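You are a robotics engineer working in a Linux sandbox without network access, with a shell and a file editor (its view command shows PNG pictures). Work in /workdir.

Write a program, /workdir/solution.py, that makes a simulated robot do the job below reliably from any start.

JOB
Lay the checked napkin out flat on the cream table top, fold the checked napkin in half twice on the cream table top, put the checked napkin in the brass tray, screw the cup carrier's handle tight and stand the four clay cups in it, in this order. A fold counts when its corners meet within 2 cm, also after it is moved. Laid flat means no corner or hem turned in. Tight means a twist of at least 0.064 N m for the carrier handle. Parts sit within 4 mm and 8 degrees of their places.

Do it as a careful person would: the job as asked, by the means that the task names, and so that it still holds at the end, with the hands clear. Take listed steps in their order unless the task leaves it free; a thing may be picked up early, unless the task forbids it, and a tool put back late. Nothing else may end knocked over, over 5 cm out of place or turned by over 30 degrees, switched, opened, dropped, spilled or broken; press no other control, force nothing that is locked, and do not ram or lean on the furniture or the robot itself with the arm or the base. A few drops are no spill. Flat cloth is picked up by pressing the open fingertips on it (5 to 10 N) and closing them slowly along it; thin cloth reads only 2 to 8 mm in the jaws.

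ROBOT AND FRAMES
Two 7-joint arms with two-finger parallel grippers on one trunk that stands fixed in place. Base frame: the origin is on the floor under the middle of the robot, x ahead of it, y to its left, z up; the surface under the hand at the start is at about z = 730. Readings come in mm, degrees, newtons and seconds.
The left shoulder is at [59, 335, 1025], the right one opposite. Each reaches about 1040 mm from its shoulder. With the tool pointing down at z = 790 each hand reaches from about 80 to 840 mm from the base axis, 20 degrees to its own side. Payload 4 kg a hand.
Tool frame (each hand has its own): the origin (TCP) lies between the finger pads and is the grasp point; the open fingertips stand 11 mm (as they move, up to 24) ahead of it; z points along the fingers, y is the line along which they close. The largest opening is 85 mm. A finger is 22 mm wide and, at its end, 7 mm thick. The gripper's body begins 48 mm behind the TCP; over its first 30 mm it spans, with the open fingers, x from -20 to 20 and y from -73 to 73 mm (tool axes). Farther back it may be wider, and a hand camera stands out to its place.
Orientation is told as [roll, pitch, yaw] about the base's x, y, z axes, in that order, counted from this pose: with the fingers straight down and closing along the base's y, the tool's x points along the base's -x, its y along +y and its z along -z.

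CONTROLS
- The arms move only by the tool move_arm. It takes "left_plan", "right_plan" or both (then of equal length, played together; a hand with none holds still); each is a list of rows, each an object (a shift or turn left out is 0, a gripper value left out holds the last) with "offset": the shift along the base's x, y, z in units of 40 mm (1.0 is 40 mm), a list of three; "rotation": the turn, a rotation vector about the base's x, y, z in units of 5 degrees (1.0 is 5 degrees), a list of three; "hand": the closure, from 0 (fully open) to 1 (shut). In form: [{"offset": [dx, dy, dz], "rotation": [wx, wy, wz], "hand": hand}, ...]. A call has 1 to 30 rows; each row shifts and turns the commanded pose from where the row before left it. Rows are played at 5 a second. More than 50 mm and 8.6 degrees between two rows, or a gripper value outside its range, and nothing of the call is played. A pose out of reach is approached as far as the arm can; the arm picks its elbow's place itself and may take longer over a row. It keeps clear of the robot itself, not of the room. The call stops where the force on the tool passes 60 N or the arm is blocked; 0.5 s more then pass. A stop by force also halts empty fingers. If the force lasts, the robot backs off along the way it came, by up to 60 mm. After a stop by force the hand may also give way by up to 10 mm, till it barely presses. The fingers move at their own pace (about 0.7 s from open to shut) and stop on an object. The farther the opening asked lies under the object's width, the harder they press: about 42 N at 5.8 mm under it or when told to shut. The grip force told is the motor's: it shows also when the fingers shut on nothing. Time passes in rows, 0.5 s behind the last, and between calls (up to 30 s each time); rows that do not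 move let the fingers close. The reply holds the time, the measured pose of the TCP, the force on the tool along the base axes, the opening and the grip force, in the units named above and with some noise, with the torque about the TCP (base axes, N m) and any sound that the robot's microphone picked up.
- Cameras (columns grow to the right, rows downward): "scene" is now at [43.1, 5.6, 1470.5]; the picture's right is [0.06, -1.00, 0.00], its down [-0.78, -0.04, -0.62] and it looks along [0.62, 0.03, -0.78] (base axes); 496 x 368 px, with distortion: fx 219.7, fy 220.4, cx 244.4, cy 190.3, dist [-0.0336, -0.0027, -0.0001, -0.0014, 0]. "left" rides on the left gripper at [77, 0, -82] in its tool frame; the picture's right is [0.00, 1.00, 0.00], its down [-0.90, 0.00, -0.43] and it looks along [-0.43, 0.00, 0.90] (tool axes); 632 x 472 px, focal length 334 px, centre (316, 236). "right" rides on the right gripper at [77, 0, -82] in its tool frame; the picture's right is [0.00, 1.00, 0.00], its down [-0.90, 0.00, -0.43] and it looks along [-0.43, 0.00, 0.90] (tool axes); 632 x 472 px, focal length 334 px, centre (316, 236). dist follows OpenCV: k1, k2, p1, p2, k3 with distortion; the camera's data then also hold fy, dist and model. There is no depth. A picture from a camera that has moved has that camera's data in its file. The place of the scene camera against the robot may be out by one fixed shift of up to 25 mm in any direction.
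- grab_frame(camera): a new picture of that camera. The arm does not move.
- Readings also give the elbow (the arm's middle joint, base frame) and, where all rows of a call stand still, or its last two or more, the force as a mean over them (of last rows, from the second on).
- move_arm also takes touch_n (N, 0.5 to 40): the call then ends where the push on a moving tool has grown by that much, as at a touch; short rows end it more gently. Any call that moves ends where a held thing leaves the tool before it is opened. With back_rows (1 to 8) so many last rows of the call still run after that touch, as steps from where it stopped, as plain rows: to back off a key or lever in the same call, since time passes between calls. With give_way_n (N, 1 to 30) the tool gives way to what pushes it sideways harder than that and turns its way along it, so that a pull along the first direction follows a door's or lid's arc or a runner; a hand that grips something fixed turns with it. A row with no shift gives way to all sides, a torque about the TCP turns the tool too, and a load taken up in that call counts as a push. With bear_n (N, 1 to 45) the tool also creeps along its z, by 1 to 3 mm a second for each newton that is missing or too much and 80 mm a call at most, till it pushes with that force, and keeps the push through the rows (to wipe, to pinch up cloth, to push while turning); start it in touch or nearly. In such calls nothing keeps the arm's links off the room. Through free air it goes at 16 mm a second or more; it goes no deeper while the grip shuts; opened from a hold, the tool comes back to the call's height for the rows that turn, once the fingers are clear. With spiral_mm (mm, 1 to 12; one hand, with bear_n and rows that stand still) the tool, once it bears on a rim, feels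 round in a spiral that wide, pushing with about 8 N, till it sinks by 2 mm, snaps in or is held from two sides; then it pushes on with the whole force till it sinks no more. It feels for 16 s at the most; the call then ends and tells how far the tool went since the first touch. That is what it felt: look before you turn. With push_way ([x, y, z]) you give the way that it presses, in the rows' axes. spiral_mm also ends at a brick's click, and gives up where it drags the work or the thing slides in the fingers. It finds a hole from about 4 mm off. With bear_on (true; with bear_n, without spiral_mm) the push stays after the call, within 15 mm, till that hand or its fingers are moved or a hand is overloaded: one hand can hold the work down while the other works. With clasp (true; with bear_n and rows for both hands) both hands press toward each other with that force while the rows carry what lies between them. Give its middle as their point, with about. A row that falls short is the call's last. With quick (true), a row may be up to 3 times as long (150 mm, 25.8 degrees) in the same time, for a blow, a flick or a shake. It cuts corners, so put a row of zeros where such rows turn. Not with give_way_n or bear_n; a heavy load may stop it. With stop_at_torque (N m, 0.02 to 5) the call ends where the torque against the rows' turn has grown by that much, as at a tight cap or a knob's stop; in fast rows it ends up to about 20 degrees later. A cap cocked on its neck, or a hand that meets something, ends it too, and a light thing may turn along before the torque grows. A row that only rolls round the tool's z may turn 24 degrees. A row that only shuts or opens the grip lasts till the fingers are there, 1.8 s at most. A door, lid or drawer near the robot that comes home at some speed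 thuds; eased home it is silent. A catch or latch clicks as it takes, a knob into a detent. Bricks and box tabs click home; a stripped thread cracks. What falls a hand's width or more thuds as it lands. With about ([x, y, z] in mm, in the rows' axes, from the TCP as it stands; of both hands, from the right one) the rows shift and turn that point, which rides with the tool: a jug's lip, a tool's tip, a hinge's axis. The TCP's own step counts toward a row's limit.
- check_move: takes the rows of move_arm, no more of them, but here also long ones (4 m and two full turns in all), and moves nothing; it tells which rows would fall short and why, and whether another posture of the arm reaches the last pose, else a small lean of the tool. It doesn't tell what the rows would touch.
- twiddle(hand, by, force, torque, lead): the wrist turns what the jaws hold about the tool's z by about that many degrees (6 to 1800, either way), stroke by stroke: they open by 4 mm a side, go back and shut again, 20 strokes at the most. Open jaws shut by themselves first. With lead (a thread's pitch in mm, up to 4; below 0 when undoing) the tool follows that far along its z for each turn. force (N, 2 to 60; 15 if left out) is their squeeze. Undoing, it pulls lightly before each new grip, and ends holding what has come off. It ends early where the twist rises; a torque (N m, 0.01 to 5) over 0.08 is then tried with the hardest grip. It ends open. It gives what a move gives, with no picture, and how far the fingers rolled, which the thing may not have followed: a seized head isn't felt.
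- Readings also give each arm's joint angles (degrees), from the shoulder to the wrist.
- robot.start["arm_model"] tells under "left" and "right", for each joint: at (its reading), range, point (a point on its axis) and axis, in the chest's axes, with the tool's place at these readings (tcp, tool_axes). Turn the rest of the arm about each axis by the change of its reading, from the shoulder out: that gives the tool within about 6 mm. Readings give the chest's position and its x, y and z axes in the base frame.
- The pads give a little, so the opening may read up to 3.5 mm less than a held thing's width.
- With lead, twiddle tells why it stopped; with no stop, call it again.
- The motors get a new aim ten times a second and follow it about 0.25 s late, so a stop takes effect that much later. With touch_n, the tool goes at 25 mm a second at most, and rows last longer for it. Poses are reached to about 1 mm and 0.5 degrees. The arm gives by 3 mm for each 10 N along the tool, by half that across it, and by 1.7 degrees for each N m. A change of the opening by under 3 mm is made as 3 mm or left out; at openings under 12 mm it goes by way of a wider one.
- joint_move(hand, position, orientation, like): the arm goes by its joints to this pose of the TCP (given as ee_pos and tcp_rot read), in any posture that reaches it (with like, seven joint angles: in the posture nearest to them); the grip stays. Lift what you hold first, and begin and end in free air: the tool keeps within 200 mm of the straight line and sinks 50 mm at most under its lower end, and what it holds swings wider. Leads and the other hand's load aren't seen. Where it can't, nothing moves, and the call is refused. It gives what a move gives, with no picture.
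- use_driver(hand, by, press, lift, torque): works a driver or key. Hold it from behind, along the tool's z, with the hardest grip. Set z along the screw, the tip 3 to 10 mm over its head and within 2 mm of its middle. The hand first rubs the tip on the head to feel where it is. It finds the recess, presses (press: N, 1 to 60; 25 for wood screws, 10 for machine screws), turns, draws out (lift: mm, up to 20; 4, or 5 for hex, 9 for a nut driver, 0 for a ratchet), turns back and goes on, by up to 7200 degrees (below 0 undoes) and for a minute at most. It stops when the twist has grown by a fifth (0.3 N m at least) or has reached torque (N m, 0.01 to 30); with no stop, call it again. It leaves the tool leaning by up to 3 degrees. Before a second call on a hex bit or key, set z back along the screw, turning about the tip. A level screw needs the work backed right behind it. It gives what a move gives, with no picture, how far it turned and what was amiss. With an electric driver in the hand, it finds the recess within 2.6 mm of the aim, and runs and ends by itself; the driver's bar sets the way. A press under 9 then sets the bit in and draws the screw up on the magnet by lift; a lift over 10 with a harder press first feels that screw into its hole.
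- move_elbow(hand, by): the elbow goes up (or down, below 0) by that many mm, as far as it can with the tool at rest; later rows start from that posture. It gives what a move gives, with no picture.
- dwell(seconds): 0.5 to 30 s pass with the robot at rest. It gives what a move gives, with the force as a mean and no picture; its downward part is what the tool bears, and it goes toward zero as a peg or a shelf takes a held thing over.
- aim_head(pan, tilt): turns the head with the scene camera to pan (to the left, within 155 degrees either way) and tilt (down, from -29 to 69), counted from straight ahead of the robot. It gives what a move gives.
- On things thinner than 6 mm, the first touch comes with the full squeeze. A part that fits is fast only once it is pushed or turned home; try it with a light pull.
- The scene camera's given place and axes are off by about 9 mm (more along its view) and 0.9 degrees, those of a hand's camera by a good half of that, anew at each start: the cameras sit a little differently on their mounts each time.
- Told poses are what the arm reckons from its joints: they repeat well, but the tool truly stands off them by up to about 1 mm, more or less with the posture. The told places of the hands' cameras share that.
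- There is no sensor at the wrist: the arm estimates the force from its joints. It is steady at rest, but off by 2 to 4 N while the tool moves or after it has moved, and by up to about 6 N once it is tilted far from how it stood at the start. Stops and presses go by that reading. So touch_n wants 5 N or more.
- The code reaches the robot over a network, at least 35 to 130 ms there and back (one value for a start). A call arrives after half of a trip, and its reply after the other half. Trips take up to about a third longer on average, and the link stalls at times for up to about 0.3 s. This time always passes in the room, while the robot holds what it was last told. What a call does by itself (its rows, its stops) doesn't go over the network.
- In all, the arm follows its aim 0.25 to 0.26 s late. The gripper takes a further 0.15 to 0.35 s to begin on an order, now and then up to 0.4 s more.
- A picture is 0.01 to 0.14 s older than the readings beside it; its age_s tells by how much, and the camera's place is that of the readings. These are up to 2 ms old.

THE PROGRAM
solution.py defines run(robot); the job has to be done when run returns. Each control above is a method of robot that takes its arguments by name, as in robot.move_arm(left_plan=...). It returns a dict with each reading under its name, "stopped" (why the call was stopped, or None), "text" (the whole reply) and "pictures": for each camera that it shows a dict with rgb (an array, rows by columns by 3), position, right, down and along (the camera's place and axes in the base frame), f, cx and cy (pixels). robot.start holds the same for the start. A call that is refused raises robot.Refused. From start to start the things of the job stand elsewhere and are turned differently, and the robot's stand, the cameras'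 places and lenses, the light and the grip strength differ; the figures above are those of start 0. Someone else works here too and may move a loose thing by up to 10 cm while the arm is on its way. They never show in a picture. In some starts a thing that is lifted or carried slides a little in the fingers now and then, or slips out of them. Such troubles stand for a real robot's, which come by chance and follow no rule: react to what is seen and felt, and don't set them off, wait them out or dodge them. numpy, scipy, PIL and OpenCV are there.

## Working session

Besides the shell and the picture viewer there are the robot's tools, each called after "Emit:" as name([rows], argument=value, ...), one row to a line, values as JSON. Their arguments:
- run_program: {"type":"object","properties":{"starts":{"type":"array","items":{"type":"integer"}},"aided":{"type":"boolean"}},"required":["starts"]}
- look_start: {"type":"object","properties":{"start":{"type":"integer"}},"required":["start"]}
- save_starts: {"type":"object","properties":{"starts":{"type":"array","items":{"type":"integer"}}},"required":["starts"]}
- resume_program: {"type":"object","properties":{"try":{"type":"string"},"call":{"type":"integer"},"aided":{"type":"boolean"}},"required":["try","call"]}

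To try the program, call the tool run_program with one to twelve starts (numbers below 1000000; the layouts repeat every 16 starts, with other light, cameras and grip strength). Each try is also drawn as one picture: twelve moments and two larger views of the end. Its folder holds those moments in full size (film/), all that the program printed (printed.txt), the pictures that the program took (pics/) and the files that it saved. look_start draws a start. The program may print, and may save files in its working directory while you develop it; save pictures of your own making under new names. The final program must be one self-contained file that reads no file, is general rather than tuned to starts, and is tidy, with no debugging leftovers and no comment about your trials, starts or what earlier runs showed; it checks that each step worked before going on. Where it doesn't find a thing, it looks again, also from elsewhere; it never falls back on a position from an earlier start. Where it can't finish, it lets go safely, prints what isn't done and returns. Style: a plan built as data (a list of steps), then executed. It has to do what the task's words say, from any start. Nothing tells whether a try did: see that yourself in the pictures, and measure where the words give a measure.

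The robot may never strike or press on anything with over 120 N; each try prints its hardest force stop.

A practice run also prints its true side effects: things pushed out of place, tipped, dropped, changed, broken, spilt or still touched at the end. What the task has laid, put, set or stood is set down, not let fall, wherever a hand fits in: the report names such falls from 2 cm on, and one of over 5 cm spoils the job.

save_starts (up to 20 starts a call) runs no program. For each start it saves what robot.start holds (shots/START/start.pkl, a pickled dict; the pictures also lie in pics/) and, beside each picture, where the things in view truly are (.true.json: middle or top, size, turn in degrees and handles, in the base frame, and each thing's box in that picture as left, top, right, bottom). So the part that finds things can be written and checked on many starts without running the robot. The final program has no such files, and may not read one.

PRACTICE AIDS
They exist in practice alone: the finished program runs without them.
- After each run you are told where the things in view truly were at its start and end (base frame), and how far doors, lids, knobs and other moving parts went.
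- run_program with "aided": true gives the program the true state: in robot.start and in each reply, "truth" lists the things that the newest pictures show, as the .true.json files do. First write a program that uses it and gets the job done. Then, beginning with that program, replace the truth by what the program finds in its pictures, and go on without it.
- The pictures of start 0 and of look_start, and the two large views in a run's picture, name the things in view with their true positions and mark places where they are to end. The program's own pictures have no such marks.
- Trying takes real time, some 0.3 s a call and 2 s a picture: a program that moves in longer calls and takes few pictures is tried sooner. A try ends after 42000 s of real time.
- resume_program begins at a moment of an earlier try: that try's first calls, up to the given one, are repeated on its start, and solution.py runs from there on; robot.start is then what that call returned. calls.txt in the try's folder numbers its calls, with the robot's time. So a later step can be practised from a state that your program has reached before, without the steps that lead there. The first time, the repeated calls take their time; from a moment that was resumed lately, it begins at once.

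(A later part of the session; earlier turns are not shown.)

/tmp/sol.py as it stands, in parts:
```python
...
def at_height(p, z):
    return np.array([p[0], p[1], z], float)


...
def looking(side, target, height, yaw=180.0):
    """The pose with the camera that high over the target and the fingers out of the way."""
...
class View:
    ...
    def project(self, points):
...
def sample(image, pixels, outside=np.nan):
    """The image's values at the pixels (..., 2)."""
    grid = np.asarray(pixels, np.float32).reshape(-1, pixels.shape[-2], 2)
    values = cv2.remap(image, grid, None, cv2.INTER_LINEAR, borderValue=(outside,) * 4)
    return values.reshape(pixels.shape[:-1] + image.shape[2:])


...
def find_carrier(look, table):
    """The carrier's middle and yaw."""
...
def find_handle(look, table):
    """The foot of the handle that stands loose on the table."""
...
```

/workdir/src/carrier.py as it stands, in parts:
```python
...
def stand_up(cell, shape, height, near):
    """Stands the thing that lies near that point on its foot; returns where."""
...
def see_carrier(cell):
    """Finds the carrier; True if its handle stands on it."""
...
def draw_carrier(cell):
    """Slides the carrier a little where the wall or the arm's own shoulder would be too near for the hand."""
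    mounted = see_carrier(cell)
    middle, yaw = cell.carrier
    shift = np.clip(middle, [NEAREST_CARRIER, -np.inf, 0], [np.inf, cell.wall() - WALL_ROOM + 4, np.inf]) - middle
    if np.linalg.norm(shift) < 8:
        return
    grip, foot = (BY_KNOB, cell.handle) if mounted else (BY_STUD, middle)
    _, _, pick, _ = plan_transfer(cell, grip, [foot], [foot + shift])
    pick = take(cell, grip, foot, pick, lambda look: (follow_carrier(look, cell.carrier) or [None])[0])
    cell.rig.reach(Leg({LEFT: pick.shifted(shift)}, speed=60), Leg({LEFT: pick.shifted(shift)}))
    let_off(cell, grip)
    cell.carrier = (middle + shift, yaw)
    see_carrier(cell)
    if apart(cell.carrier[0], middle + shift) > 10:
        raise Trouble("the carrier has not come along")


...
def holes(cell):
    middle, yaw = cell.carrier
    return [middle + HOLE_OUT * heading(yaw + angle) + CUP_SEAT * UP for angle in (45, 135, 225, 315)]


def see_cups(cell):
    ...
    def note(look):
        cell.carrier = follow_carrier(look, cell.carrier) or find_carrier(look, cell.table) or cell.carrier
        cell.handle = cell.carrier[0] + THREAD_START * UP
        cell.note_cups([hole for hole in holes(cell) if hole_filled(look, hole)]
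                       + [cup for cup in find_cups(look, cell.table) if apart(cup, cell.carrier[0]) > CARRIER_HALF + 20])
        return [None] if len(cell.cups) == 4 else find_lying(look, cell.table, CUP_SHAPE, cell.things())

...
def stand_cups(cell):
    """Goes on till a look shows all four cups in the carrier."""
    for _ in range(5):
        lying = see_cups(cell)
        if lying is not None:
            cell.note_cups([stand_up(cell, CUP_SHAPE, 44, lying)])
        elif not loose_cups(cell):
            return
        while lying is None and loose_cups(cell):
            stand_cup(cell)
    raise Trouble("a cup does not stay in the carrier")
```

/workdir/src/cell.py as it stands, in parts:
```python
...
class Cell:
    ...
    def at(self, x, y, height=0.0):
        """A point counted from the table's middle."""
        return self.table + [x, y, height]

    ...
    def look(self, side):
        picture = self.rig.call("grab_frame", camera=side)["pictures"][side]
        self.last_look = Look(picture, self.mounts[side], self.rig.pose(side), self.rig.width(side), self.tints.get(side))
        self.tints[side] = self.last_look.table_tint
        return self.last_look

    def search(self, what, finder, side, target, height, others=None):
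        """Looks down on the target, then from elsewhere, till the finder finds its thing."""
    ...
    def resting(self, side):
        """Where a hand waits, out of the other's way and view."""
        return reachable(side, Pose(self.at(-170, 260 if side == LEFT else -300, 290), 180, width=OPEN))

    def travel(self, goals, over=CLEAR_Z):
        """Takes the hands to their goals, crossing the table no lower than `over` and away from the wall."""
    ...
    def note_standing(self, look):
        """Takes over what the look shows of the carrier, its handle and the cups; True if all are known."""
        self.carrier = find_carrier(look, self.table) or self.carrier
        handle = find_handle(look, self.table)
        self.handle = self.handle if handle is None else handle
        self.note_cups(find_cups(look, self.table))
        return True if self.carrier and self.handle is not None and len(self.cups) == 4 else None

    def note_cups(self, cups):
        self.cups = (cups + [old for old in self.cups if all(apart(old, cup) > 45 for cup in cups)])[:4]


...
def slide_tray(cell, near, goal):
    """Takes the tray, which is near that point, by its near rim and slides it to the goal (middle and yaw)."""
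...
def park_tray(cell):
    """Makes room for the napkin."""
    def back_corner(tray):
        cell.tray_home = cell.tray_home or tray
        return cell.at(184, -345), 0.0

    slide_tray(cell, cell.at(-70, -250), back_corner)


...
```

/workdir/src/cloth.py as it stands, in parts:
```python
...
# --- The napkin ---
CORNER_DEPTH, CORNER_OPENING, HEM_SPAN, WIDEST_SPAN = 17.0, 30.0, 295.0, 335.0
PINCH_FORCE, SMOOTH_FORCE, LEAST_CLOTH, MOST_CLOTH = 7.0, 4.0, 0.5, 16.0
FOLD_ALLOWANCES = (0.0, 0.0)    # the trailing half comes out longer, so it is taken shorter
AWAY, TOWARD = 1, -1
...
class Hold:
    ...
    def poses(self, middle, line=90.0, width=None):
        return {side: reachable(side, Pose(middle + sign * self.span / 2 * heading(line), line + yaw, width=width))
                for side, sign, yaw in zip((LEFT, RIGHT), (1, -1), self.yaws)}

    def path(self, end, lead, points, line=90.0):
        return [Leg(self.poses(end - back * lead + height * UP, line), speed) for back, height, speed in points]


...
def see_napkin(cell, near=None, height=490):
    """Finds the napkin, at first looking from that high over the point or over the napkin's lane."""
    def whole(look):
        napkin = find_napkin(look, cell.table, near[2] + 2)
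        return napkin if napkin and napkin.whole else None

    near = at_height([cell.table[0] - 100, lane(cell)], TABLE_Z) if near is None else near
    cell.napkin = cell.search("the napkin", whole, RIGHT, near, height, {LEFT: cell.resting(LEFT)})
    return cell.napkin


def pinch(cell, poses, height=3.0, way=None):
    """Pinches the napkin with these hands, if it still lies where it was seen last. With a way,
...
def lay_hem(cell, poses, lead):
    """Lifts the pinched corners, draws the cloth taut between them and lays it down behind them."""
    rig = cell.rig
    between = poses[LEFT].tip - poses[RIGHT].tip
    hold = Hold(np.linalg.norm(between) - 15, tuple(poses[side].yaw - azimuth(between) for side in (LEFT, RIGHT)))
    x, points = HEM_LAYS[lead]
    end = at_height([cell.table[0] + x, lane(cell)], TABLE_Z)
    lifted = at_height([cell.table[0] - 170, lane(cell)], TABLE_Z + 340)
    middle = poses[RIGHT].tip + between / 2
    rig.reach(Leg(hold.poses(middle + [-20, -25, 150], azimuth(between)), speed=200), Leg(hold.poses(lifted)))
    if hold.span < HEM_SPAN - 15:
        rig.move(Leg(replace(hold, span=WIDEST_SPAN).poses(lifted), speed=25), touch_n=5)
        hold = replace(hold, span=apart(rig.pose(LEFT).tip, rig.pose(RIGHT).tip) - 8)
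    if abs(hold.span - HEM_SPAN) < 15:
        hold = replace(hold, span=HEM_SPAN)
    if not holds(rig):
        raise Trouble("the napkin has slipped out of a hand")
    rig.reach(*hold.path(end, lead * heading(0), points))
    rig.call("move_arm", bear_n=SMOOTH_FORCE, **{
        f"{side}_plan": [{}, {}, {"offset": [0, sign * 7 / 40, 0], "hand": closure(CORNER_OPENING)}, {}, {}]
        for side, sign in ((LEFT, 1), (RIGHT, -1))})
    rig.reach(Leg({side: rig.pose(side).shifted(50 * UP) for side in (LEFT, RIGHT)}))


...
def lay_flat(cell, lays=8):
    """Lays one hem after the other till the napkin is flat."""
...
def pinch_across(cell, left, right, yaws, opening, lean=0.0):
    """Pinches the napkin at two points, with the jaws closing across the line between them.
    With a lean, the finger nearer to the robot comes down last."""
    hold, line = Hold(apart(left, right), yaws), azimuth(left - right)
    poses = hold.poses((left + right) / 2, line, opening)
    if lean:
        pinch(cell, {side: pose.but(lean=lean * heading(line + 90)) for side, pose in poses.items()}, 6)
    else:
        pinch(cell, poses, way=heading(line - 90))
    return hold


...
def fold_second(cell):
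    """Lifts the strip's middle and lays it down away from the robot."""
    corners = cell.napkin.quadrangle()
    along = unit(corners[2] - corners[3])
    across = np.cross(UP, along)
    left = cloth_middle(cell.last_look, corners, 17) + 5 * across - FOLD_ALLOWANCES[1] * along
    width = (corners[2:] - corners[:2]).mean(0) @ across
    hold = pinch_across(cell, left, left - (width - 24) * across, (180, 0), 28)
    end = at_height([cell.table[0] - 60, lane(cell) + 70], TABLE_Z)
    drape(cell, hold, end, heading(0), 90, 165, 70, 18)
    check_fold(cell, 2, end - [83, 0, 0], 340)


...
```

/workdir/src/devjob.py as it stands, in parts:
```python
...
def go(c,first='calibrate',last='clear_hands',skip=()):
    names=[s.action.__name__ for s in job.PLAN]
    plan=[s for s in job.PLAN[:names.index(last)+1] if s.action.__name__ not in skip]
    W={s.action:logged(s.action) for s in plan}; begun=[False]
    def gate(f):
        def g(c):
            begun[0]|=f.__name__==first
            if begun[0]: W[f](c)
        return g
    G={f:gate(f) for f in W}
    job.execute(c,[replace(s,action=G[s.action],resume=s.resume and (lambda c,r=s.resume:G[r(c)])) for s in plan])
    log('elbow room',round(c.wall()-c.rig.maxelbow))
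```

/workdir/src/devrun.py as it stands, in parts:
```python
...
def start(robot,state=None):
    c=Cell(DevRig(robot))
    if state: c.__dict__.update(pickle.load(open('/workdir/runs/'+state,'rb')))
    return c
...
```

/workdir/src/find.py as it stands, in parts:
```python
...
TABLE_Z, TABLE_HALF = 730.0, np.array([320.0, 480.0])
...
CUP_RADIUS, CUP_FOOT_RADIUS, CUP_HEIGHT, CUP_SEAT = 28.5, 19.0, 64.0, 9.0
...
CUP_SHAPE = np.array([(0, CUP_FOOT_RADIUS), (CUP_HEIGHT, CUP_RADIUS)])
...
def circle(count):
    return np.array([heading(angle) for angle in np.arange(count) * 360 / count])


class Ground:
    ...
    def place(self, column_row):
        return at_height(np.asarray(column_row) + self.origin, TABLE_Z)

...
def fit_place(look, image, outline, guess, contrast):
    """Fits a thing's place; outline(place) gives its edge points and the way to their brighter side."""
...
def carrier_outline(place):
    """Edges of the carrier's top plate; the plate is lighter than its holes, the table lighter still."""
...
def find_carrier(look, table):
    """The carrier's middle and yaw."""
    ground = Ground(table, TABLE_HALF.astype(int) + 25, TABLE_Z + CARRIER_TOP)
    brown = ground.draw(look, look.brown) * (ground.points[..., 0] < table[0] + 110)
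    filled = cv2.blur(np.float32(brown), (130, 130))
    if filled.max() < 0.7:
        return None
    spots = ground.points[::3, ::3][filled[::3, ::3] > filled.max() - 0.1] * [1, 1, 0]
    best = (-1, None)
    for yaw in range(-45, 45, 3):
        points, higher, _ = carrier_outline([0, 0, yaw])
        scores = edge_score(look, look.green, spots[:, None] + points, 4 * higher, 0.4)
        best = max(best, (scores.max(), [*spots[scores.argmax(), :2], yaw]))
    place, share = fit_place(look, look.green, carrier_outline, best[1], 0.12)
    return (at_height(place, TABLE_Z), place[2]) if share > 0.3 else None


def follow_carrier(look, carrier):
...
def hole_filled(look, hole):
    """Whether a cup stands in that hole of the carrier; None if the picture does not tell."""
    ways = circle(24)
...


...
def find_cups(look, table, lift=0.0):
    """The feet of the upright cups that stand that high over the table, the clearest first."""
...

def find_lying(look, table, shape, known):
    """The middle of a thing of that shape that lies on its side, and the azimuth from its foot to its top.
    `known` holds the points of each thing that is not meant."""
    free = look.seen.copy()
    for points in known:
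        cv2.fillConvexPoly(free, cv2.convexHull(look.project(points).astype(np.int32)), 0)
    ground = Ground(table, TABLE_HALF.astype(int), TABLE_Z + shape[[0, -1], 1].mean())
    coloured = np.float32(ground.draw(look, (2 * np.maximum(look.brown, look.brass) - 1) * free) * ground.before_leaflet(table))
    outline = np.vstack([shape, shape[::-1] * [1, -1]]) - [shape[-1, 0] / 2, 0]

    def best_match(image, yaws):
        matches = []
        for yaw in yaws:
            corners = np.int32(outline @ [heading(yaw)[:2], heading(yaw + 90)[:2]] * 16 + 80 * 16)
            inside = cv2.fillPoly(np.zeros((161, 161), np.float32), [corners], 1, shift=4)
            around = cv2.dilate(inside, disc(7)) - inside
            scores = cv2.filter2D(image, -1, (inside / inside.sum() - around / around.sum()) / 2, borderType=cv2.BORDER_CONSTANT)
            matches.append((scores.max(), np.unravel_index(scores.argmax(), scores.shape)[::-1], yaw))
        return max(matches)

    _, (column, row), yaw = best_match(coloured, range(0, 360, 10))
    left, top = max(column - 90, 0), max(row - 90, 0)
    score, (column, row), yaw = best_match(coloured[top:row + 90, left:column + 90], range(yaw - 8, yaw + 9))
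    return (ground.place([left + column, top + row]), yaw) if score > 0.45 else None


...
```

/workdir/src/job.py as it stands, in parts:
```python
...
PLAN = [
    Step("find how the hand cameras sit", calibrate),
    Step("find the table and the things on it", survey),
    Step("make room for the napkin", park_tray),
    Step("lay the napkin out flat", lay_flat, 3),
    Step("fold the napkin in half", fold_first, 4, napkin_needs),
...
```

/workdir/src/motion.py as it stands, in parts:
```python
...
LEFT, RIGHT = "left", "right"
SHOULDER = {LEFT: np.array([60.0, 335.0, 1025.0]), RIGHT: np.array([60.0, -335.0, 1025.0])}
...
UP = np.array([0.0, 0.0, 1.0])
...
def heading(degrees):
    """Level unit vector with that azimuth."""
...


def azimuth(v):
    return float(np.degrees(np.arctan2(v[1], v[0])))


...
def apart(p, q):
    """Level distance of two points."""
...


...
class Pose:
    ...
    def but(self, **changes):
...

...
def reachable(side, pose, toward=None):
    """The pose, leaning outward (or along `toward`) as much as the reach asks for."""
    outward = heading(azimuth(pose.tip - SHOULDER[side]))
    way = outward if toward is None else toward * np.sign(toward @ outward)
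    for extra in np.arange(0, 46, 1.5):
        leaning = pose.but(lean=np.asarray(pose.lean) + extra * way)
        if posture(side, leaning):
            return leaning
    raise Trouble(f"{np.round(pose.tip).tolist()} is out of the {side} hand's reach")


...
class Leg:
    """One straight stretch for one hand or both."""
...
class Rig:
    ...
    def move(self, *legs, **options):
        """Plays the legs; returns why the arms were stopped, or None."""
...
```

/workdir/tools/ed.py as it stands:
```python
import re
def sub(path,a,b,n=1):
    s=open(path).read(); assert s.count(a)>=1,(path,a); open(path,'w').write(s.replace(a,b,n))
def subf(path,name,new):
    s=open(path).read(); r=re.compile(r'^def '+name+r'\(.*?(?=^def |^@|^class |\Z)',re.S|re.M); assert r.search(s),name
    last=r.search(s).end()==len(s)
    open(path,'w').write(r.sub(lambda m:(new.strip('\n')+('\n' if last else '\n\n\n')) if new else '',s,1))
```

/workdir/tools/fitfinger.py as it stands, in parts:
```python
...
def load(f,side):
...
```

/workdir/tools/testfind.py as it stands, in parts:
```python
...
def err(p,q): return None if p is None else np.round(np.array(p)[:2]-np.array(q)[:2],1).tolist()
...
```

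```bash
cd /workdir
python3 - <<'E'
import sys; sys.path.insert(0,'tools')
from ed import *
sub('src/motion.py','''    """The pose, leaning outward (or along `toward`) as much as the reach asks for."""
    outward = heading(azimuth(pose.tip - SHOULDER[side]))
    way = outward if toward is None else toward * np.sign(toward @ outward)
    for extra in np.arange(0, 46, 1.5):
''','''    """The pose, leaning outward or inward (or along `toward`) as much as the reach asks for."""
    way = heading(azimuth(pose.tip - SHOULDER[side])) if toward is None else toward
    for extra in sorted(np.arange(-45, 46, 1.5), key=abs):
''')
sub('src/cloth.py','CORNER_DEPTH, CORNER_OPENING, HEM_SPAN, WIDEST_SPAN = 17.0, 30.0, 295.0, 335.0','CORNER_DEPTH, CORNER_OPENING, HEM_SPAN, BUNDLE_SPAN = 17.0, 30.0, 295.0, 330.0')
sub('src/cloth.py','FOLD_ALLOWANCES = (0.0, 0.0) ','FOLD_ALLOWANCES = (1.0, 0.0) ')
sub('src/cloth.py','''    if hold.span < HEM_SPAN - 15:
        rig.move(Leg(replace(hold, span=WIDEST_SPAN).poses(lifted), speed=25), touch_n=5)
        hold = replace(hold, span=apart(rig.pose(LEFT).tip, rig.pose(RIGHT).tip) - 8)
    if abs(hold.span - HEM_SPAN) < 15:
        hold = replace(hold, span=HEM_SPAN)
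''','''    if hold.span < HEM_SPAN - 15:
        wide = replace(hold, span=BUNDLE_SPAN if cell.napkin.spread < 0.3 else HEM_SPAN)
        taut = rig.move(Leg(wide.poses(lifted), speed=18), touch_n=5)
        hold = replace(hold, span=apart(rig.pose(LEFT).tip, rig.pose(RIGHT).tip) - 8) if taut else wide
    elif hold.span < HEM_SPAN + 15:
        hold = replace(hold, span=HEM_SPAN)
''')
sub('src/cloth.py','(180, 0), 28)','(180, 0), 30)')
sub('src/cloth.py','''pinch(cell, {side: pose.but(lean=lean * heading(line + 90)) for side, pose in poses.items()}, 6)''',
 '''pinch(cell, {side: reachable(side, pose.but(lean=lean * heading(line + 90)), heading(line))
                     for side, pose in poses.items()}, 6)''')
sub('src/cell.py','slide_tray(cell, cell.at(-70, -250), back_corner)','slide_tray(cell, cell.tray[0] if cell.tray else cell.at(-70, -250), back_corner)')
sub('src/cell.py','''        self.note_cups(find_cups(look, self.table))
        return True if self.carrier and self.handle is not None and len(self.cups) == 4 else None

    def note_cups(self, cups):
        self.cups = (cups + [old for old in self.cups if all(apart(old, cup) > 45 for cup in cups)])[:4]
''','''        self.note_cups(look, find_cups(look, self.table))
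        return True if self.carrier and self.handle is not None and len(self.cups) == 4 else None

    def note_cups(self, look, cups):
        """Keeps the cups known before, unless the look shows that they are gone."""
        self.cups = (cups + [old for old in self.cups if all(apart(old, cup) > 45 for cup in cups)
                             and not shows_table(look, old + CUP_HEIGHT * UP, CUP_RADIUS - 8)])[:4]
''')
sub('src/find.py','''def find_lying(''','''def shows_table(look, point, radius):
    """Whether a good part of the level circle round the point shows the bare table."""
    bare = look.seen * (look.tinted < 0.15) * (look.green > np.median(look.green) - 0.3)
    return sample(np.float32(bare), look.project(point + radius * circle(24)), 0).mean() > 0.4


def find_lying(''')
sub('src/carrier.py','''        cell.note_cups([hole for hole in holes(cell) if hole_filled(look, hole)]
                       + [cup''','''        cell.note_cups(look, [hole for hole in holes(cell) if hole_filled(look, hole)]
                       + [cup''')
sub('src/carrier.py','cell.note_cups([stand_up(cell, CUP_SHAPE, 44, lying)])','cell.cups.append(stand_up(cell, CUP_SHAPE, 44, lying))')
sub('src/cloth.py','''    cell.napkin = cell.search("the napkin", whole, RIGHT, near, height, {LEFT: cell.resting(LEFT)})
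''','''    cell.napkin = cell.search("the napkin", whole, RIGHT, near, height, {LEFT: cell.resting(LEFT)})
    cell.note_standing(cell.last_look)
''')
E
cat tools/testfind.py tools/data.py tools/naps.py tools/shots.py src/devcar.py
```

```text
import sys,time; sys.path.insert(0,'/workdir/tools')
from data import *
from find import *
def look(run,n,tint=None):
    d,m,T,rig=shot(run,n); s=d['cam']; return Look(d['pic'],m,rig.pose(s),rig.width(s),tint),T
def err(p,q): return None if p is None else np.round(np.array(p)[:2]-np.array(q)[:2],1).tolist()
if __name__=='__main__':
  for s in range(96,104):
    run=f'025_start{s}'; R,T=look(run,4); L,_=look(run,2); tb=np.array(T['cream table top'][0]['top']); o=f'{s} table {err(find_table(R),tb)}'
    for n in(7,):
        l,T=look(run,n,R.table_tint); t=find_tray(l,tb); k=T['brass tray'][0]; o+=f" tray {t and (err(t[0],k['centre']),round(wrap(t[1]-k['yaw'],90),1))}"
    for n in(6,9):
        l,T=look(run,n,L.table_tint); t=find_carrier(l,tb); k=T['cup carrier'][0]; o+=f" car {t and (err(t[0],k['centre']),round(wrap(t[1]-k['yaw'],90),1))}"
    for n in(2,6,12):
        l,T=look(run,n,L.table_tint); o+=f" h {err(find_handle(l,tb),T['carrier handle'][0]['centre'])}"
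    print(o.replace(', ',',').replace('np.float64',''));o='   '
    for n in(6,12):
        l,T=look(run,n,L.table_tint); o+=' cups '+str([min((err(c,k['centre']) for k in T['clay tea cup']),key=np.linalg.norm) for c in find_cups(l,tb)])
    print(o.replace(', ',','))
import sys,pickle,glob,os; sys.path.insert(0,'/workdir/src')
from sight import *
def shot(run,n):
    f=glob.glob(f'/workdir/runs/{run}/shots/{n:03d}_*.pkl')[0]; d=pickle.load(open(f,'rb'))
    if os.path.exists(f'/workdir/runs/{run}/mounts.pkl'): M,T=pickle.load(open(f'/workdir/runs/{run}/mounts.pkl','rb')); m=M[d['cam']]
    else: m=pickle.load(open('/workdir/viz/mounts.pkl','rb'))[(run.split('start')[1],d['cam'])]; T={}
    T=dict(T); by={}
    for t in d['truth'] or []: by.setdefault(t['name'],[]).append(t)
    for k,v in by.items():
        if len(v)>=len(T.get(k,[])): T[k]=v
    class R: start=d['reading']
    return d,m,T,Rig(R)
def ring(c,r,z,n=40): return at_height(c,z)+r*np.array([heading(a) for a in np.arange(n)*360/n])
def crop(v,pts,c,half,k=3):
    u=v.project(c); im=cv2.warpAffine((255*(v.rgb/255)**.7).astype('u1')[...,::-1].copy(),np.array([[k,0,k*(half-u[0])],[0,k,k*(half-u[1])]]),(int(2*half*k),)*2,flags=cv2.INTER_CUBIC)
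    for p in v.project(pts): cv2.circle(im,tuple(int(round(q)) for q in k*(p-u+half)),1,(0,255,0),-1)
    return im
import sys; sys.path.insert(0,'/workdir/tools')
from napview import *
import re
# usage: naps.py cols scale run[:n,n] ...
cols,k=int(sys.argv[1]),float(sys.argv[2]); ims=[]
for a in sys.argv[3:]:
    run,_,ns=a.partition(':'); st=pickle.load(open(f'/workdir/runs/{run}/state.pkl','rb'))
    ns=[int(n) for n in ns.split(',')] if ns else [int(m) for m in re.findall(r'^\[(\d+)\].*? nap ',open(f'/workdir/runs/{run}/printed.txt').read(),re.M)]
    for n in ns:
        l,T=look(run,n,st['tints']['right']); ims.append(draw(l,st['table'],T,k,(200,210),f'{run[-6:]} {n}'))
sheet(ims,cols)
import sys,glob,pickle,cv2,numpy as np
# usage: shots.py cols width [crop=x0,y0,x1,y1] run:n,n ...
cols,w=int(sys.argv[1]),int(sys.argv[2]); ims=[]; crop=None
for a in sys.argv[3:]:
    if a.startswith('crop='): crop=[int(v) for v in a[5:].split(',')]; continue
    run,_,ns=a.partition(':'); run=glob.glob(f'/workdir/runs/{run}*')[0]
    for f in ([glob.glob(f'{run}/shots/{int(n):03d}_*')[0] for n in ns.split(',')] if ns else sorted(glob.glob(run+'/shots/*'))):
        im=pickle.load(open(f,'rb'))['pic']['rgb'][...,::-1]
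        if crop: im=im[crop[1]:crop[3],crop[0]:crop[2]]
        h=int(w*im.shape[0]/im.shape[1]) if not ims else ims[0].shape[0]
        im=cv2.resize((255*(im/255)**.8).astype('u1'),(w,h),interpolation=cv2.INTER_CUBIC if w>im.shape[1] else cv2.INTER_AREA)
        cv2.putText(im,run.split('/')[-1][:3]+' '+f.split('/')[-1][:-4],(4,14),0,.45,(0,255,255),1); ims.append(im)
while len(ims)%cols: ims.append(ims[0]*0)
cv2.imwrite('/workdir/viz/a.png',np.vstack([np.hstack(ims[i:i+cols]) for i in range(0,len(ims),cols)]))
from devrun import *
import carrier
from carrier import *
def tr(c,name): return [(r0(np.array(t['centre'])-c.table),round(t['yaw']),t['tilt']) for t in c.rig.truth.get(name,[])]
def hand(c): p=c.rig.pose(LEFT); return f"L{r0(p.tip-c.table)} y{p.yaw:.0f} l{np.dot(p.lean,heading(p.yaw)):.0f} w{c.rig.width(LEFT)} er{c.wall()-c.rig.reading['left_elbow'][1]:.0f}"
def take_after(r,c,grip,foot,*a):
    if not c.rig.truth: return
    t=[t for n in('cup carrier','carrier handle','clay tea cup') for t in c.rig.truth.get(n,[])]; t=min(t,key=lambda t:apart(t['centre'],foot))
    log(f'  [{c.rig.n}] take',t['name'][-6:],hand(c),r and f"err{np.round((r.tip-grip.depth*r.axes()[:,2]-t['centre'])[:2],1).tolist()}")
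take_after.always=1
wrapf(carrier,'take',take_after)
def lower_after(r,c,pose):
    k=c.rig.thing('cup carrier'); log(f'  [{c.rig.n}] lower {r:.1f}',hand(c),f"carr err{np.round((c.carrier[0]-k['centre'])[:2],1).tolist()} {wrap(c.carrier[1]-k['yaw'],90):.1f}")
wrapf(carrier,'lower',lower_after)
def car_after(r,c): save(c); log(f'  [{c.rig.n}] carrier',r,tr(c,'cup carrier'),'h',tr(c,'carrier handle'))
wrapf(carrier,'see_carrier',car_after)
def cups_after(r,c): save(c); log(f'  [{c.rig.n}] cups',len(c.cups),'loose',len(loose_cups(c)),'lying',r is not None and r0(r-c.table),*([] if len(c.cups)==4 else [tr(c,'clay tea cup')]))
wrapf(carrier,'twist_borne',lambda r,c:log(f'  twist {r:.2f}',c.rig.tw))
cups_after.always=1
wrapf(carrier,'see_cups',cups_after)
def plan_after(r,c,shape,h,m,yaw): log('  righting',r0(m-c.table),yaw,[f'{r0(p.tip-c.table)} y{p.yaw%360:.0f} l{np.dot(p.lean,heading(p.yaw)):.0f}' for p in r[1:]])
wrapf(carrier,'plan_righting',plan_after)
def up_after(r,c,*a): c.rig.pic(LEFT); log(f'  [{c.rig.n}] stood',r is not None and r0(r-c.table),tr(c,'clay tea cup' if len(a[0])==2 else 'carrier handle'))
up_after.always=1
wrapf(carrier,'stand_up',up_after)
def mask_napkin(c):
    k=c.rig.corners(); m=k.mean(0); pts=np.linspace(m+1.25*(k-m),m+1.25*(np.roll(k,1,0)-m),20).reshape(-1,3)+8*UP; old=Cell.things
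    Cell.things=lambda s,but=None: old(s,but)+[pts]
def retry(c,*fs):
    for f in fs:
        for k in range(3):
            if steps(c,f): break
        else: return
```

```bash
cd /workdir; cat > tools/standtest.py <<'E'
import sys,time,re; sys.path.insert(0,'/workdir/tools')
from testfind import *
from cell import *
for run in sys.argv[1:]:
    st=pickle.load(open(f'/workdir/runs/{run}/state.pkl','rb'))
    for n in [int(m) for m in re.findall(r'^\[(\d+)\].*? nap ',open(f'/workdir/runs/{run}/printed.txt').read(),re.M)]:
        l,T=look(run,n,st['tints']['right']); t0=time.time(); tb=st['table']
        c=find_carrier(l,tb); h=find_handle(l,tb); cups=find_cups(l,tb)
        print(run,n,'car',c and err(c[0],T['cup carrier'][0]['centre']),'h',err(h,T['carrier handle'][0]['centre']),'cups',[min((err(q,k['centre']) for k in T['clay tea cup']),key=np.linalg.norm) for q in cups],'gone',[int(shows_table(l,o+64*UP,20)) for o in st['cups']],round(time.time()-t0,1))
E
python3 tools/standtest.py 041_start16 041_start119 028_start5 027_start4 2>&1 | cut -c1-170
```

```text
041_start16 14 car None h None cups [[1.1, 2.4], [1.5, 1.9]] gone [0, 0, 0, 0] 0.5
041_start16 25 car None h None cups [[1.4, 2.4], [0.7, 2.7]] gone [1, 0, 0, 0] 0.4
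041_start16 36 car None h None cups [[1.0, 1.8], [0.5, 2.0]] gone [1, 0, 0, 0] 0.4
041_start16 46 car None h None cups [[1.3, 2.3], [0.8, 2.3]] gone [1, 0, 0, 0] 0.4
041_start16 56 car None h None cups [[0.9, 2.2]] gone [1, 0, 0, 0] 0.3
041_start16 65 car None h None cups [] gone [0, 0, 0, 0] 0.1
041_start16 68 car None h None cups [[1.1, 2.3], [0.4, 2.7]] gone [1, 0, 0, 0] 0.4
041_start119 14 car None h [-1.2, 0.0] cups [[-0.2, 0.8]] gone [0, 0, 0, 0] 0.3
041_start119 25 car None h [-1.2, -0.4] cups [[-0.2, 0.8]] gone [0, 0, 0, 0] 0.3
041_start119 36 car None h [-0.9, -0.2] cups [[0.0, 0.9]] gone [0, 0, 0, 0] 0.3
041_start119 47 car [-0.7, 0.4] h [-1.2, -0.3] cups [[-0.1, 0.7]] gone [0, 0, 0, 0] 0.3
041_start119 58 car None h [-0.6, 0.1] cups [[0.0, 0.8]] gone [0, 0, 0, 0] 0.3
041_start119 69 car [-1.1, 0.6] h [-1.1, -0.1] cups [[-0.2, 1.0]] gone [0, 0, 0, 0] 0.3
041_start119 80 car [-2.8, -45.7] h [-0.7, 0.3] cups [[-0.2, 1.2]] gone [0, 0, 0, 0] 0.3
041_start119 91 car [-0.7, 0.4] h [-0.6, 0.2] cups [[-0.2, 0.8]] gone [0, 0, 0, 0] 0.3
041_start119 102 car None h [-1.4, -0.2] cups [[-0.4, 0.8]] gone [0, 0, 0, 0] 0.3
041_start119 105 car None h [-1.2, -0.1] cups [[-0.4, 0.8]] gone [0, 0, 0, 0] 0.3
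041_start119 116 car [-1.1, 1.0] h [-1.0, 0.1] cups [[0.0, 1.0]] gone [0, 0, 0, 0] 0.3
041_start119 127 car None h [-0.9, 0.2] cups [[0.0, 1.1]] gone [0, 0, 0, 0] 0.3
041_start119 138 car None h [-1.1, -0.0] cups [[-0.4, 0.8]] gone [0, 0, 0, 0] 0.3
041_start119 149 car None h [-1.1, 0.2] cups [[-0.3, 1.2]] gone [0, 0, 0, 0] 0.3
041_start119 159 car None h [-0.9, -0.2] cups [[-0.2, 0.8]] gone [0, 0, 0, 0] 0.3
041_start119 169 car None h [-0.9, 0.0] cups [[-0.2, 0.8]] gone [0, 0, 0, 0] 0.3
041_start119 180 car None h [-1.3, 0.1] cups [[-0.2, 1.0]] gone [0, 0, 0, 0] 0.3
041_start119 191 car None h [-1.0, 0.5] cups [[-0.2, 1.0]] gone [0, 0, 0, 0] 0.3
041_start119 195 car [-0.8, 0.5] h [-0.9, 0.1] cups [[-0.2, 0.8]] gone [0, 0, 0, 0] 0.3
041_start119 205 car [-0.7, 0.8] h [-0.8, 0.2] cups [[0.0, 1.1]] gone [0, 0, 0, 0] 0.3
041_start119 216 car None h [-1.1, 0.1] cups [[-0.2, 0.8]] gone [0, 0, 0, 0] 0.3
041_start119 227 car None h [-0.9, 0.3] cups [[0.0, 1.1]] gone [0, 0, 0, 0] 0.3
041_start119 237 car None h [-1.0, -0.0] cups [[-0.2, 0.8]] gone [0, 0, 0, 0] 0.3
041_start119 248 car None h [-1.4, -0.1] cups [[-0.5, 0.8]] gone [0, 0, 0, 0] 0.3
041_start119 259 car None h [-1.2, -0.4] cups [[-0.2, 0.3]] gone [0, 0, 0, 0] 0.3
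041_start119 270 car None h [-1.2, 0.3] cups [[-0.3, 1.2]] gone [0, 0, 0, 0] 0.3
041_start119 281 car [-3.8, -46.9] h [-1.0, -0.1] cups [[-0.2, 0.8]] gone [0, 0, 0, 0] 0.3
028_start5 16 car [-0.9, 2.6] h None cups [[0.2, 3.2]] gone [0, 0, 0, 0] 0.3
028_start5 27 car [-0.9, 2.8] h None cups [[0.2, 3.2]] gone [0, 0, 0, 0] 0.2
028_start5 37 car [-0.9, 2.9] h None cups [[0.2, 3.2]] gone [0, 0, 0, 0] 0.2
028_start5 47 car [-0.9, 2.8] h None cups [[-0.2, 3.3]] gone [0, 0, 0, 0] 0.3
028_start5 57 car [-0.8, 3.3] h None cups [[0.0, 3.0]] gone [0, 0, 0, 0] 0.3
028_start5 66 car None h None cups [[-0.5, 2.2]] gone [0, 0, 0, 0] 0.1
028_start5 74 car None h None cups [[0.0, 2.2]] gone [0, 0, 0, 0] 0.1
028_start5 83 car None h None cups [] gone [0, 0, 0, 0] 0.1
027_start4 16 car [-0.0, 0.8] h None cups [[0.5, 0.8]] gone [0, 0, 0, 0] 0.3
027_start4 27 car [0.0, 0.6] h None cups [[0.7, 0.7]] gone [0, 0, 0, 0] 0.3
027_start4 37 car [0.1, 0.3] h None cups [[0.5, 0.5]] gone [0, 0, 0, 0] 0.3
027_start4 47 car [-0.2, 0.3] h None cups [[0.3, 0.3]] gone [0, 0, 0, 0] 0.3
027_start4 56 car [-0.4, 0.2] h None cups [[0.2, 0.5]] gone [0, 0, 0, 0] 0.3
027_start4 64 car None h None cups [] gone [0, 0, 0, 0] 0.2
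027_start4 72 car None h None cups [] gone [0, 0, 0, 0] 0.2
027_start4 80 car None h None cups [] gone [0, 0, 0, 0] 0.1
```

```bash
cd /workdir; python3 - <<'E'
import sys; sys.path.insert(0,'tools')
from ed import *
sub('src/find.py','''    place, share = fit_place(look, look.green, carrier_outline, best[1], 0.12)
    return (at_height(place, TABLE_Z), place[2]) if share > 0.3 else None
''','''    place, share = fit_place(look, look.green, carrier_outline, best[1], 0.12)
    in_view = sample(look.seen, look.project(carrier_outline(place)[0]), 0).mean()
    return (at_height(place, TABLE_Z), place[2]) if share > 0.4 and in_view > 0.9 else None
''')
sub('src/carrier.py','''    mounted = see_carrier(cell)
    middle, yaw = cell.carrier
''','''    cell.travel({LEFT: looking(LEFT, cell.at(-60, 270), 500), RIGHT: cell.resting(RIGHT)})
    cell.note_standing(cell.look(LEFT))
    mounted = see_carrier(cell)
    middle, yaw = cell.carrier
''')
E
cat > /tmp/t.py <<'E'
import sys,time,re,glob; sys.path.insert(0,'/workdir/tools')
from testfind import *
import find
from cell import *
orig=find.fit_place; last=[0]
def fp(*a):
    r=orig(*a); last[0]=r; return r
find.fit_place=fp
def t(run,n,tint):
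    l,T=look(run,n,tint); tb=np.array(T['cream table top'][0]['top']); last[0]=None
    c=find.find_carrier(l,tb)
    if last[0]: p,s=last[0]; return f"{n}:{'Y' if c else 'n'} e{np.linalg.norm(err(p,T['cup carrier'][0]['centre'])):.0f} s{s:.2f} v{sample(l.seen,l.project(carrier_outline(p)[0]),0).mean():.2f}"
    return f'{n}:-'
for s in range(96,104):
    run=f'025_start{s}'; L,_=look(run,2); print(run,[t(run,n,L.table_tint) for n in (6,9)])
for run in ('035_start112','035_start119','037_start112','041_start119'):
    st=pickle.load(open(f'/workdir/runs/{run}/state.pkl','rb')); txt=open(f'/workdir/runs/{run}/printed.txt').read()
    ns=[int(m) for m in re.findall(r'\[(\d+)\] (?:carrier|cups)',txt)] if run[:3]!='041' else [47,69,80,281]
    print(run,[t(run,n,st['tints']['left' if run[:3]!='041' else 'right']) for n in ns])
E
python3 /tmp/t.py
```

```text
025_start96 ['6:Y e1 s0.86 v1.00', '9:Y e0 s0.74 v1.00']
025_start97 ['6:Y e2 s0.86 v1.00', '9:Y e2 s0.78 v1.00']
025_start98 ['6:Y e1 s0.96 v1.00', '9:Y e1 s0.91 v1.00']
025_start99 ['6:Y e0 s0.89 v1.00', '9:Y e0 s0.85 v1.00']
025_start100 ['6:Y e1 s0.88 v1.00', '9:Y e1 s0.85 v1.00']
025_start101 ['6:Y e1 s0.89 v1.00', '9:Y e1 s0.82 v1.00']
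025_start102 ['6:Y e1 s0.86 v1.00', '9:Y e1 s0.87 v1.00']
025_start103 ['6:Y e1 s0.88 v1.00', '9:Y e0 s0.80 v1.00']
035_start112 ['14:Y e1 s0.79 v1.00', '21:Y e1 s0.82 v1.00', '23:Y e1 s0.83 v1.00', '63:Y e1 s0.72 v1.00', '71:Y e1 s0.78 v0.98', '79:Y e1 s0.76 v0.98']
035_start119 ['8:Y e1 s0.83 v1.00', '10:Y e1 s0.83 v1.00', '44:Y e1 s0.93 v1.00', '58:Y e2 s0.73 v0.97', '68:Y e2 s0.75 v0.98']
037_start112 ['30:Y e1 s0.86 v1.00', '44:Y e2 s0.68 v0.98', '58:Y e2 s0.59 v0.98', '76:Y e3 s0.60 v1.00', '90:Y e4 s0.42 v0.99']
041_start119 ['47:n e1 s0.51 v0.73', '69:n e1 s0.52 v0.73', '80:n e46 s0.32 v0.98', '281:n e47 s0.28 v0.98']
```

```bash
cd /workdir; python3 - <<'E'
import sys; sys.path.insert(0,'tools')
from ed import *
sub('src/devjob.py',"    plan=[s for s in job.PLAN[:names.index(last)+1] if s.action.__name__ not in skip]\n","    plan=[replace(s,tries=1 if s.action.__name__=='lay_flat' else min(s.tries,2) if 'fold' in s.aim else s.tries) for s in job.PLAN[:names.index(last)+1] if s.action.__name__ not in skip]\n    job.lay_flat.__defaults__=(6,)\n")
E
cat > solution.py <<'E'
import sys; sys.path.insert(0,'/workdir/src')
from devjob import *
def run(robot): go(start(robot))
E
```

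```text
(no output)
```

Emit:
run_program(starts=[1,9], aided=true)

```text
start 1: the program ran to its end; ended at 347 s after 133 calls; force stops 0; side effects: none; picture: runs/046_start1/film.png
truly, at the start (base frame, mm): checked napkin middle [676.0, -50.0, 746.0], its own corners [[720.0, 58.0, 738.0], [650.0, -24.0, 730.0], [648.0, -169.0, 757.0], [760.0, -65.0, 732.0]], 19% lying open; cream table top top [670.0, 10.0, 730.0], turned -90.0 degrees; tea tray top [555.0, -289.0, 734.0], turned -81.0 degrees; cup carrier middle [465.0, 384.0, 753.0], turned 96.0 degrees; clay tea cup middle [615.0, 265.0, 762.0], turned -154.0 degrees; clay tea cup middle [611.0, 405.0, 762.0], turned 141.0 degrees; clay tea cup middle [710.0, 442.0, 762.0], turned -91.0 degrees; clay tea cup middle [715.0, 275.0, 762.0], turned -89.0 degrees; carrier handle middle [674.0, 161.0, 793.0], turned -57.0 degrees; brass tray middle [555.0, -289.0, 741.0], turned -81.0 degrees
truly, at the end (base frame, mm): checked napkin middle [478.0, -99.0, 737.0], its own corners [[632.0, -154.0, 731.0], [380.0, -264.0, 749.0], [373.0, 48.0, 740.0], [382.0, 39.0, 737.0]], 52% lying open; cream table top top [670.0, 10.0, 730.0], turned -90.0 degrees; tea tray top [856.0, -334.0, 734.0], turned -90.0 degrees; cup carrier middle [465.0, 384.0, 753.0], turned 96.0 degrees; clay tea cup middle [615.0, 265.0, 762.0], turned -154.0 degrees; clay tea cup middle [611.0, 405.0, 762.0], turned 141.0 degrees; clay tea cup middle [710.0, 442.0, 762.0], turned -91.0 degrees; clay tea cup middle [715.0, 275.0, 762.0], turned -89.0 degrees; carrier handle middle [674.0, 161.0, 793.0], turned -57.0 degrees; carrier leaflet middle [863.0, 215.0, 863.0], turned -88.0 degrees
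truly, parts that move: microwave turntable turns from 0 (shut) to 90 (open) degrees: 0 at the start, 0 to 0 on the way, 0 at the end; microwave door turns from 0 (shut) to 100 (open) degrees: 0 at the start, 0 to 0 on the way, 0 at the end
0], [677.0, -304.0, 822.0]] 30
Taking the napkin again: the arm was stopped: stopped in row 3 (left hand): the held thing left the tool; the commanded pose is now the measured one.
[35] nap 0.34 s[225,167,297,222] b[18,25,5,105] | 0.35
   pinch l[-43,-60] y30 l0 w2.4 f7 r[-222,-71] y131 l12 w1.6 f34
   laid -1 296
[46] nap 0.92 s[323,327,317,317] b[1,6,7,3] | 0.93 diag 464/456 [[-297,48,8],[-293,-283,11],[29,-282,1],[19,49,3]]
   pinch l[16,-267] y122 l29 w2.4 f7 r[-282,-271] y44 l0 w1.9 f34
   laid 1 295
[56] nap 0.94 s[324,320,322,332] b[5,5,3,7] | 0.96 diag 468/449 [[-279,-288,1],[46,-270,15],[55,40,1],[-278,41,3]]
[56] t=151 rt=2270 done lay_flat
   pinch l[-111,32] y270 l0 w2.9 f4 r[-111,-276] y270 l0 w5.1 f5
  stopped: stopped in row 5 (right hand): the held thing left the tool; the commanded pose is now the measured one
  SLIP at [[611.0, -61.0, 900.0], [497.0, -257.0, 900.0]] 63
Could not fold the napkin in half: the arm was stopped: stopped in row 5 (right hand): the held thing left the tool; the commanded pose is now the measured one.
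[70] nap 0.25 s[293,111,206,139] b[13,1,28,22] | top-bot far[3,2][3,0,1] near[0,1][-3,12,5] len 138/136
   pinch l[2,-6] y168 l0 w3.5 f11 r[-231,-132] y235 l0 w2.9 f13
   laid 1 332
[81] nap 0.30 s[179,369,144,209] b[1,36,2,5] | top-bot far[1,0][1,-5,2] near[3,2][0,23,3] len 264/289
   pinch l[-78,31] y140 l0 w2.4 f6 r[32,-261] y276 l0 w1.9 f34
   laid -1 295
[91] nap 0.34 s[101,282,156,320] b[4,15,10,12] | top-bot far[1,0][-4,-6,3] near[3,2][14,12,16] len 260/276
   pinch l[-160,23] y49 l0 w4.0 f8 r[-243,-255] y99 l0 w2.4 f6
   laid 1 296
[102] nap 0.46 s[156,327,160,329] b[13,14,10,8] | top-bot far[1,0][33,-9,3] near[3,2][6,17,5] len 300/328
   pinch l[-83,35] y134 l0 w1.9 f33 r[-78,-262] y239 l0 w1.3 f34
   laid -1 296
[112] nap 0.54 s[223,319,294,334] b[13,14,167,2] | 0.55
   pinch l[-281,37] y135 l0 w2.9 f4 r[-278,-263] y227 l0 w2.9 f6
   laid -1 296
[122] nap 0.53 s[211,318,300,334] b[7,15,167,5] | 0.54
   pinch l[-275,32] y138 l0 w2.9 f4 r[-284,-266] y226 l0 w2.9 f7
   laid -1 296
[132] nap 0.51 s[203,324,295,331] b[10,15,163,4] | 0.52
Could not lay the napkin out flat: the napkin does not lie flat.
Not done: lay the napkin out flat; fold the napkin in half; fold the napkin in half again; draw the tray up; put the napkin in the tray; slide the tray back to its place; make room round the carrier; stand the handle on the carrier's stud; screw the handle tight; stand the four cups in the carrier.
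elbow room 164

start 9: the program ran to its end; ended at 210 s after 79 calls; force stops 0; side effects: none; picture: runs/046_start9/film.png
truly, at the start (base frame, mm): checked napkin middle [563.0, -7.0, 747.0], its own corners [[653.0, 74.0, 731.0], [541.0, 18.0, 731.0], [473.0, -99.0, 731.0], [600.0, -28.0, 743.0]], 17% lying open; cream table top top [620.0, 10.0, 730.0], turned -90.0 degrees; tea tray top [584.0, -310.0, 734.0], turned -92.0 degrees; cup carrier middle [439.0, 369.0, 753.0], turned 89.0 degrees; clay tea cup middle [656.0, 198.0, 762.0], turned 112.0 degrees; clay tea cup middle [397.0, 129.0, 762.0], turned -122.0 degrees; clay tea cup middle [622.0, 421.0, 762.0], turned -34.0 degrees; clay tea cup middle [596.0, 301.0, 762.0], turned -21.0 degrees; carrier handle middle [561.0, 209.0, 793.0], turned -86.0 degrees; carrier leaflet middle [819.0, 250.0, 863.0], turned -90.0 degrees; brass tray middle [584.0, -310.0, 741.0], turned -92.0 degrees
truly, at the end (base frame, mm): checked napkin middle [506.0, -101.0, 732.0], its own corners [[340.0, 67.0, 734.0], [371.0, -251.0, 754.0], [673.0, -267.0, 740.0], [671.0, 58.0, 731.0]], 95% lying open; cream table top top [620.0, 10.0, 730.0], turned -90.0 degrees; tea tray top [802.0, -335.0, 734.0], turned -90.0 degrees; cup carrier middle [439.0, 369.0, 753.0], turned 89.0 degrees; clay tea cup middle [656.0, 198.0, 762.0], turned 112.0 degrees; clay tea cup middle [397.0, 129.0, 762.0], turned -122.0 degrees; clay tea cup middle [622.0, 421.0, 762.0], turned -34.0 degrees; clay tea cup middle [596.0, 301.0, 762.0], turned -21.0 degrees; carrier handle middle [561.0, 209.0, 793.0], turned -86.0 degrees; carrier leaflet middle [819.0, 250.0, 863.0], turned -90.0 degrees
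truly, parts that move: microwave turntable turns from 0 (shut) to 90 (open) degrees: 0 at the start, 0 to 0 on the way, 0 at the end; microwave door turns from 0 (shut) to 100 (open) degrees: 0 at the start, 0 to 0 on the way, 0 at the end
[6] t=20 rt=64 done survey
[14] nap 0.16 s[79,231,98,196] b[4,1,20,2] | 0.17
   pinch l[13,55] y199 l0 w3.1 f6 r[-77,-112] y114 l0 w2.9 f10
   laid 1 195
[25] nap 0.33 s[178,297,177,209] b[40,38,2,7] | 0.35
   pinch l[-140,-27] y137 l0 w2.3 f6 r[-11,-271] y266 l0 w2.1 f28
   laid -1 295
[36] nap 0.93 s[317,331,329,315] b[2,5,6,5] | 0.94 diag 475/445 [[34,63,6],[-291,37,12],[-292,-282,10],[31,-270,1]]
   pinch l[18,46] y226 l0 w2.1 f28 r[15,-257] y135 l0 w1.6 f0
Taking the napkin again: the napkin has slipped out of a hand.
[46] nap 0.30 s[243,238,84,209] b[12,0,2,20] | 0.31
   pinch l[-4,-17] y177 l0 w3.6 f6 r[-176,-151] y83 l0 w2.3 f6
   laid 1 329
[57] nap 0.36 s[180,342,206,171] b[13,1,1,21] | 0.38
   pinch l[30,62] y44 l0 w2.3 f28 r[-155,-69] y160 l0 w3.1 f6
   laid -1 220
[68] nap 0.82 s[329,331,291,280] b[52,9,11,5] | 0.83
   pinch l[-13,14] y234 l0 w2.3 f4 r[15,-284] y137 l0 w2.3 f3
   laid 1 296
[78] nap 0.93 s[320,321,323,331] b[17,2,3,4] | 0.95 diag 472/431 [[-278,58,4],[-247,-260,24],[55,-276,10],[53,49,1]]
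Could not lay the napkin out flat: the napkin does not lie flat.
Not done: lay the napkin out flat; fold the napkin in half; fold the napkin in half again; draw the tray up; put the napkin in the tray; slide the tray back to its place; make room round the carrier; stand the handle on the carrier's stud; screw the handle tight; stand the four cups in the carrier.
elbow room 162
```

```bash
cd /workdir
head -20 runs/046_start1/printed.txt | cut -c1-220; python3 tools/naps.py 6 0.62 046_start1 046_start9; cat tools/napview.py
```

```text
[6] t=20 rt=62 done survey
[14] nap 0.19 s[98,211,94,200] b[16,17,2,9] | 0.2
   pinch l[35,36] y219 l0 w3.5 f8 r[47,-164] y149 l0 w2.9 f7
   laid 1 331
[25] nap 0.37 s[182,389,167,194] b[19,30,4,9] | 0.38
   pinch l[-111,-36] y158 l0 w1.3 f4 r[22,-300] y235 l24 w1.6 f34
  stopped: stopped in row 3 (left hand): the held thing left the tool; the commanded pose is now the measured one
  SLIP at [[547.0, -46.0, 821.0], [677.0, -304.0, 822.0]] 30
Taking the napkin again: the arm was stopped: stopped in row 3 (left hand): the held thing left the tool; the commanded pose is now the measured one.
[35] nap 0.34 s[225,167,297,222] b[18,25,5,105] | 0.35
   pinch l[-43,-60] y30 l0 w2.4 f7 r[-222,-71] y131 l12 w1.6 f34
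   laid -1 296
[46] nap 0.92 s[323,327,317,317] b[1,6,7,3] | 0.93 diag 464/456 [[-297,48,8],[-293,-283,11],[29,-282,1],[19,49,3]]
   pinch l[16,-267] y122 l29 w2.4 f7 r[-282,-271] y44 l0 w1.9 f34
   laid 1 295
[56] nap 0.94 s[324,320,322,332] b[5,5,3,7] | 0.96 diag 468/449 [[-279,-288,1],[46,-270,15],[55,40,1],[-278,41,3]]
[56] t=151 rt=2270 done lay_flat
   pinch l[-111,32] y270 l0 w2.9 f4 r[-111,-276] y270 l0 w5.1 f5
  stopped: stopped in row 5 (right hand): the held thing left the tool; the commanded pose is now the measured one
  SLIP at [[611.0, -61.0, 900.0], [497.0, -257.0, 900.0]] 63
import sys; sys.path.insert(0,'/workdir/tools')
from testfind import *
def draw(l,tb,T,k=1.1,half=(190,230),tag=''):
    n=find_napkin(l,tb); c=n.middle if n else tb+[-120,-120,0]
    X,Y=np.meshgrid(np.arange(c[0]+half[0],c[0]-half[0],-1/k),np.arange(c[1]+half[1],c[1]-half[1],-1/k),indexing='ij')
    im=np.nan_to_num(sample(l.rgb,l.project(np.stack([X,Y,np.full_like(X,731)],-1))))
    im=(255*(im/255)**.8).astype('u1')[:int(2*half[0]*k),:int(2*half[1]*k),::-1].copy()
    q=lambda p:(int(round((c[1]+half[1]-p[1])*k)),int(round((c[0]+half[0]-p[0])*k)))
    nap=T.get('checked napkin',[None])[0]
    if nap:
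        for i,p in enumerate(nap['own_corners']): cv2.circle(im,q(p),3,(255,255,0),1); cv2.putText(im,f'{i}:{p[2]-730:.0f}',np.add(q(p),(5,-5)),0,.45,(255,255,0))
    if n:
        for p in n.outline[::4]: cv2.circle(im,q(p),0,(0,255,0),-1)
        cs=n.corners()
        for a in cs: cv2.line(im,q(a.tip),q(a.tip+20*a.inward),(0,255,255),1); cv2.putText(im,f'{a.angle:.0f}/{a.square:.1f}',np.add(q(a.tip-14*a.inward),(-22,5)),0,.35,(0,0,0))
        ps=sorted(combinations(cs,2),key=lambda p:-pair_score(*p))
        for j,(a,b) in enumerate(ps[:2]): cv2.line(im,q(a.tip),q(b.tip),(255,0,0),2-j); cv2.putText(im,f'{pair_score(a,b):.1f}',q((a.tip+b.tip)/2),0,.5,(255,255,255),2)
        tag+=f" {n.spread:.2f}/{nap and nap['lies_open']} {n.whole}"
    cv2.putText(im,tag,(4,16),0,.5,(0,0,0),2); return im
def sheet(ims,cols,out='/workdir/viz/a.png'):
    while len(ims)%cols: ims.append(ims[0]*0)
    cv2.imwrite(out,np.vstack([np.hstack(ims[i:i+cols]) for i in range(0,len(ims),cols)]))
if __name__=='__main__':
    ims=[]
    for s in range(96,104):
        run=f'025_start{s}'; R,T=look(run,4); l,T=look(run,7,R.table_tint); ims.append(draw(l,np.array(T['cream table top'][0]['top']),T,1.35,(120,170),str(s)))
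    sheet(ims,4,'/workdir/viz/r1.png'); ims=[]
    for run,n in(('008_start3',14),('009_start3',13),('013_start3',11),('018_start3',9)):
        l,T=look(run,n); ims.append(draw(l,np.array([670,10,730]),T,1.0,(190,229.5),run))
    sheet(ims,4,'/workdir/viz/r2.png')
```

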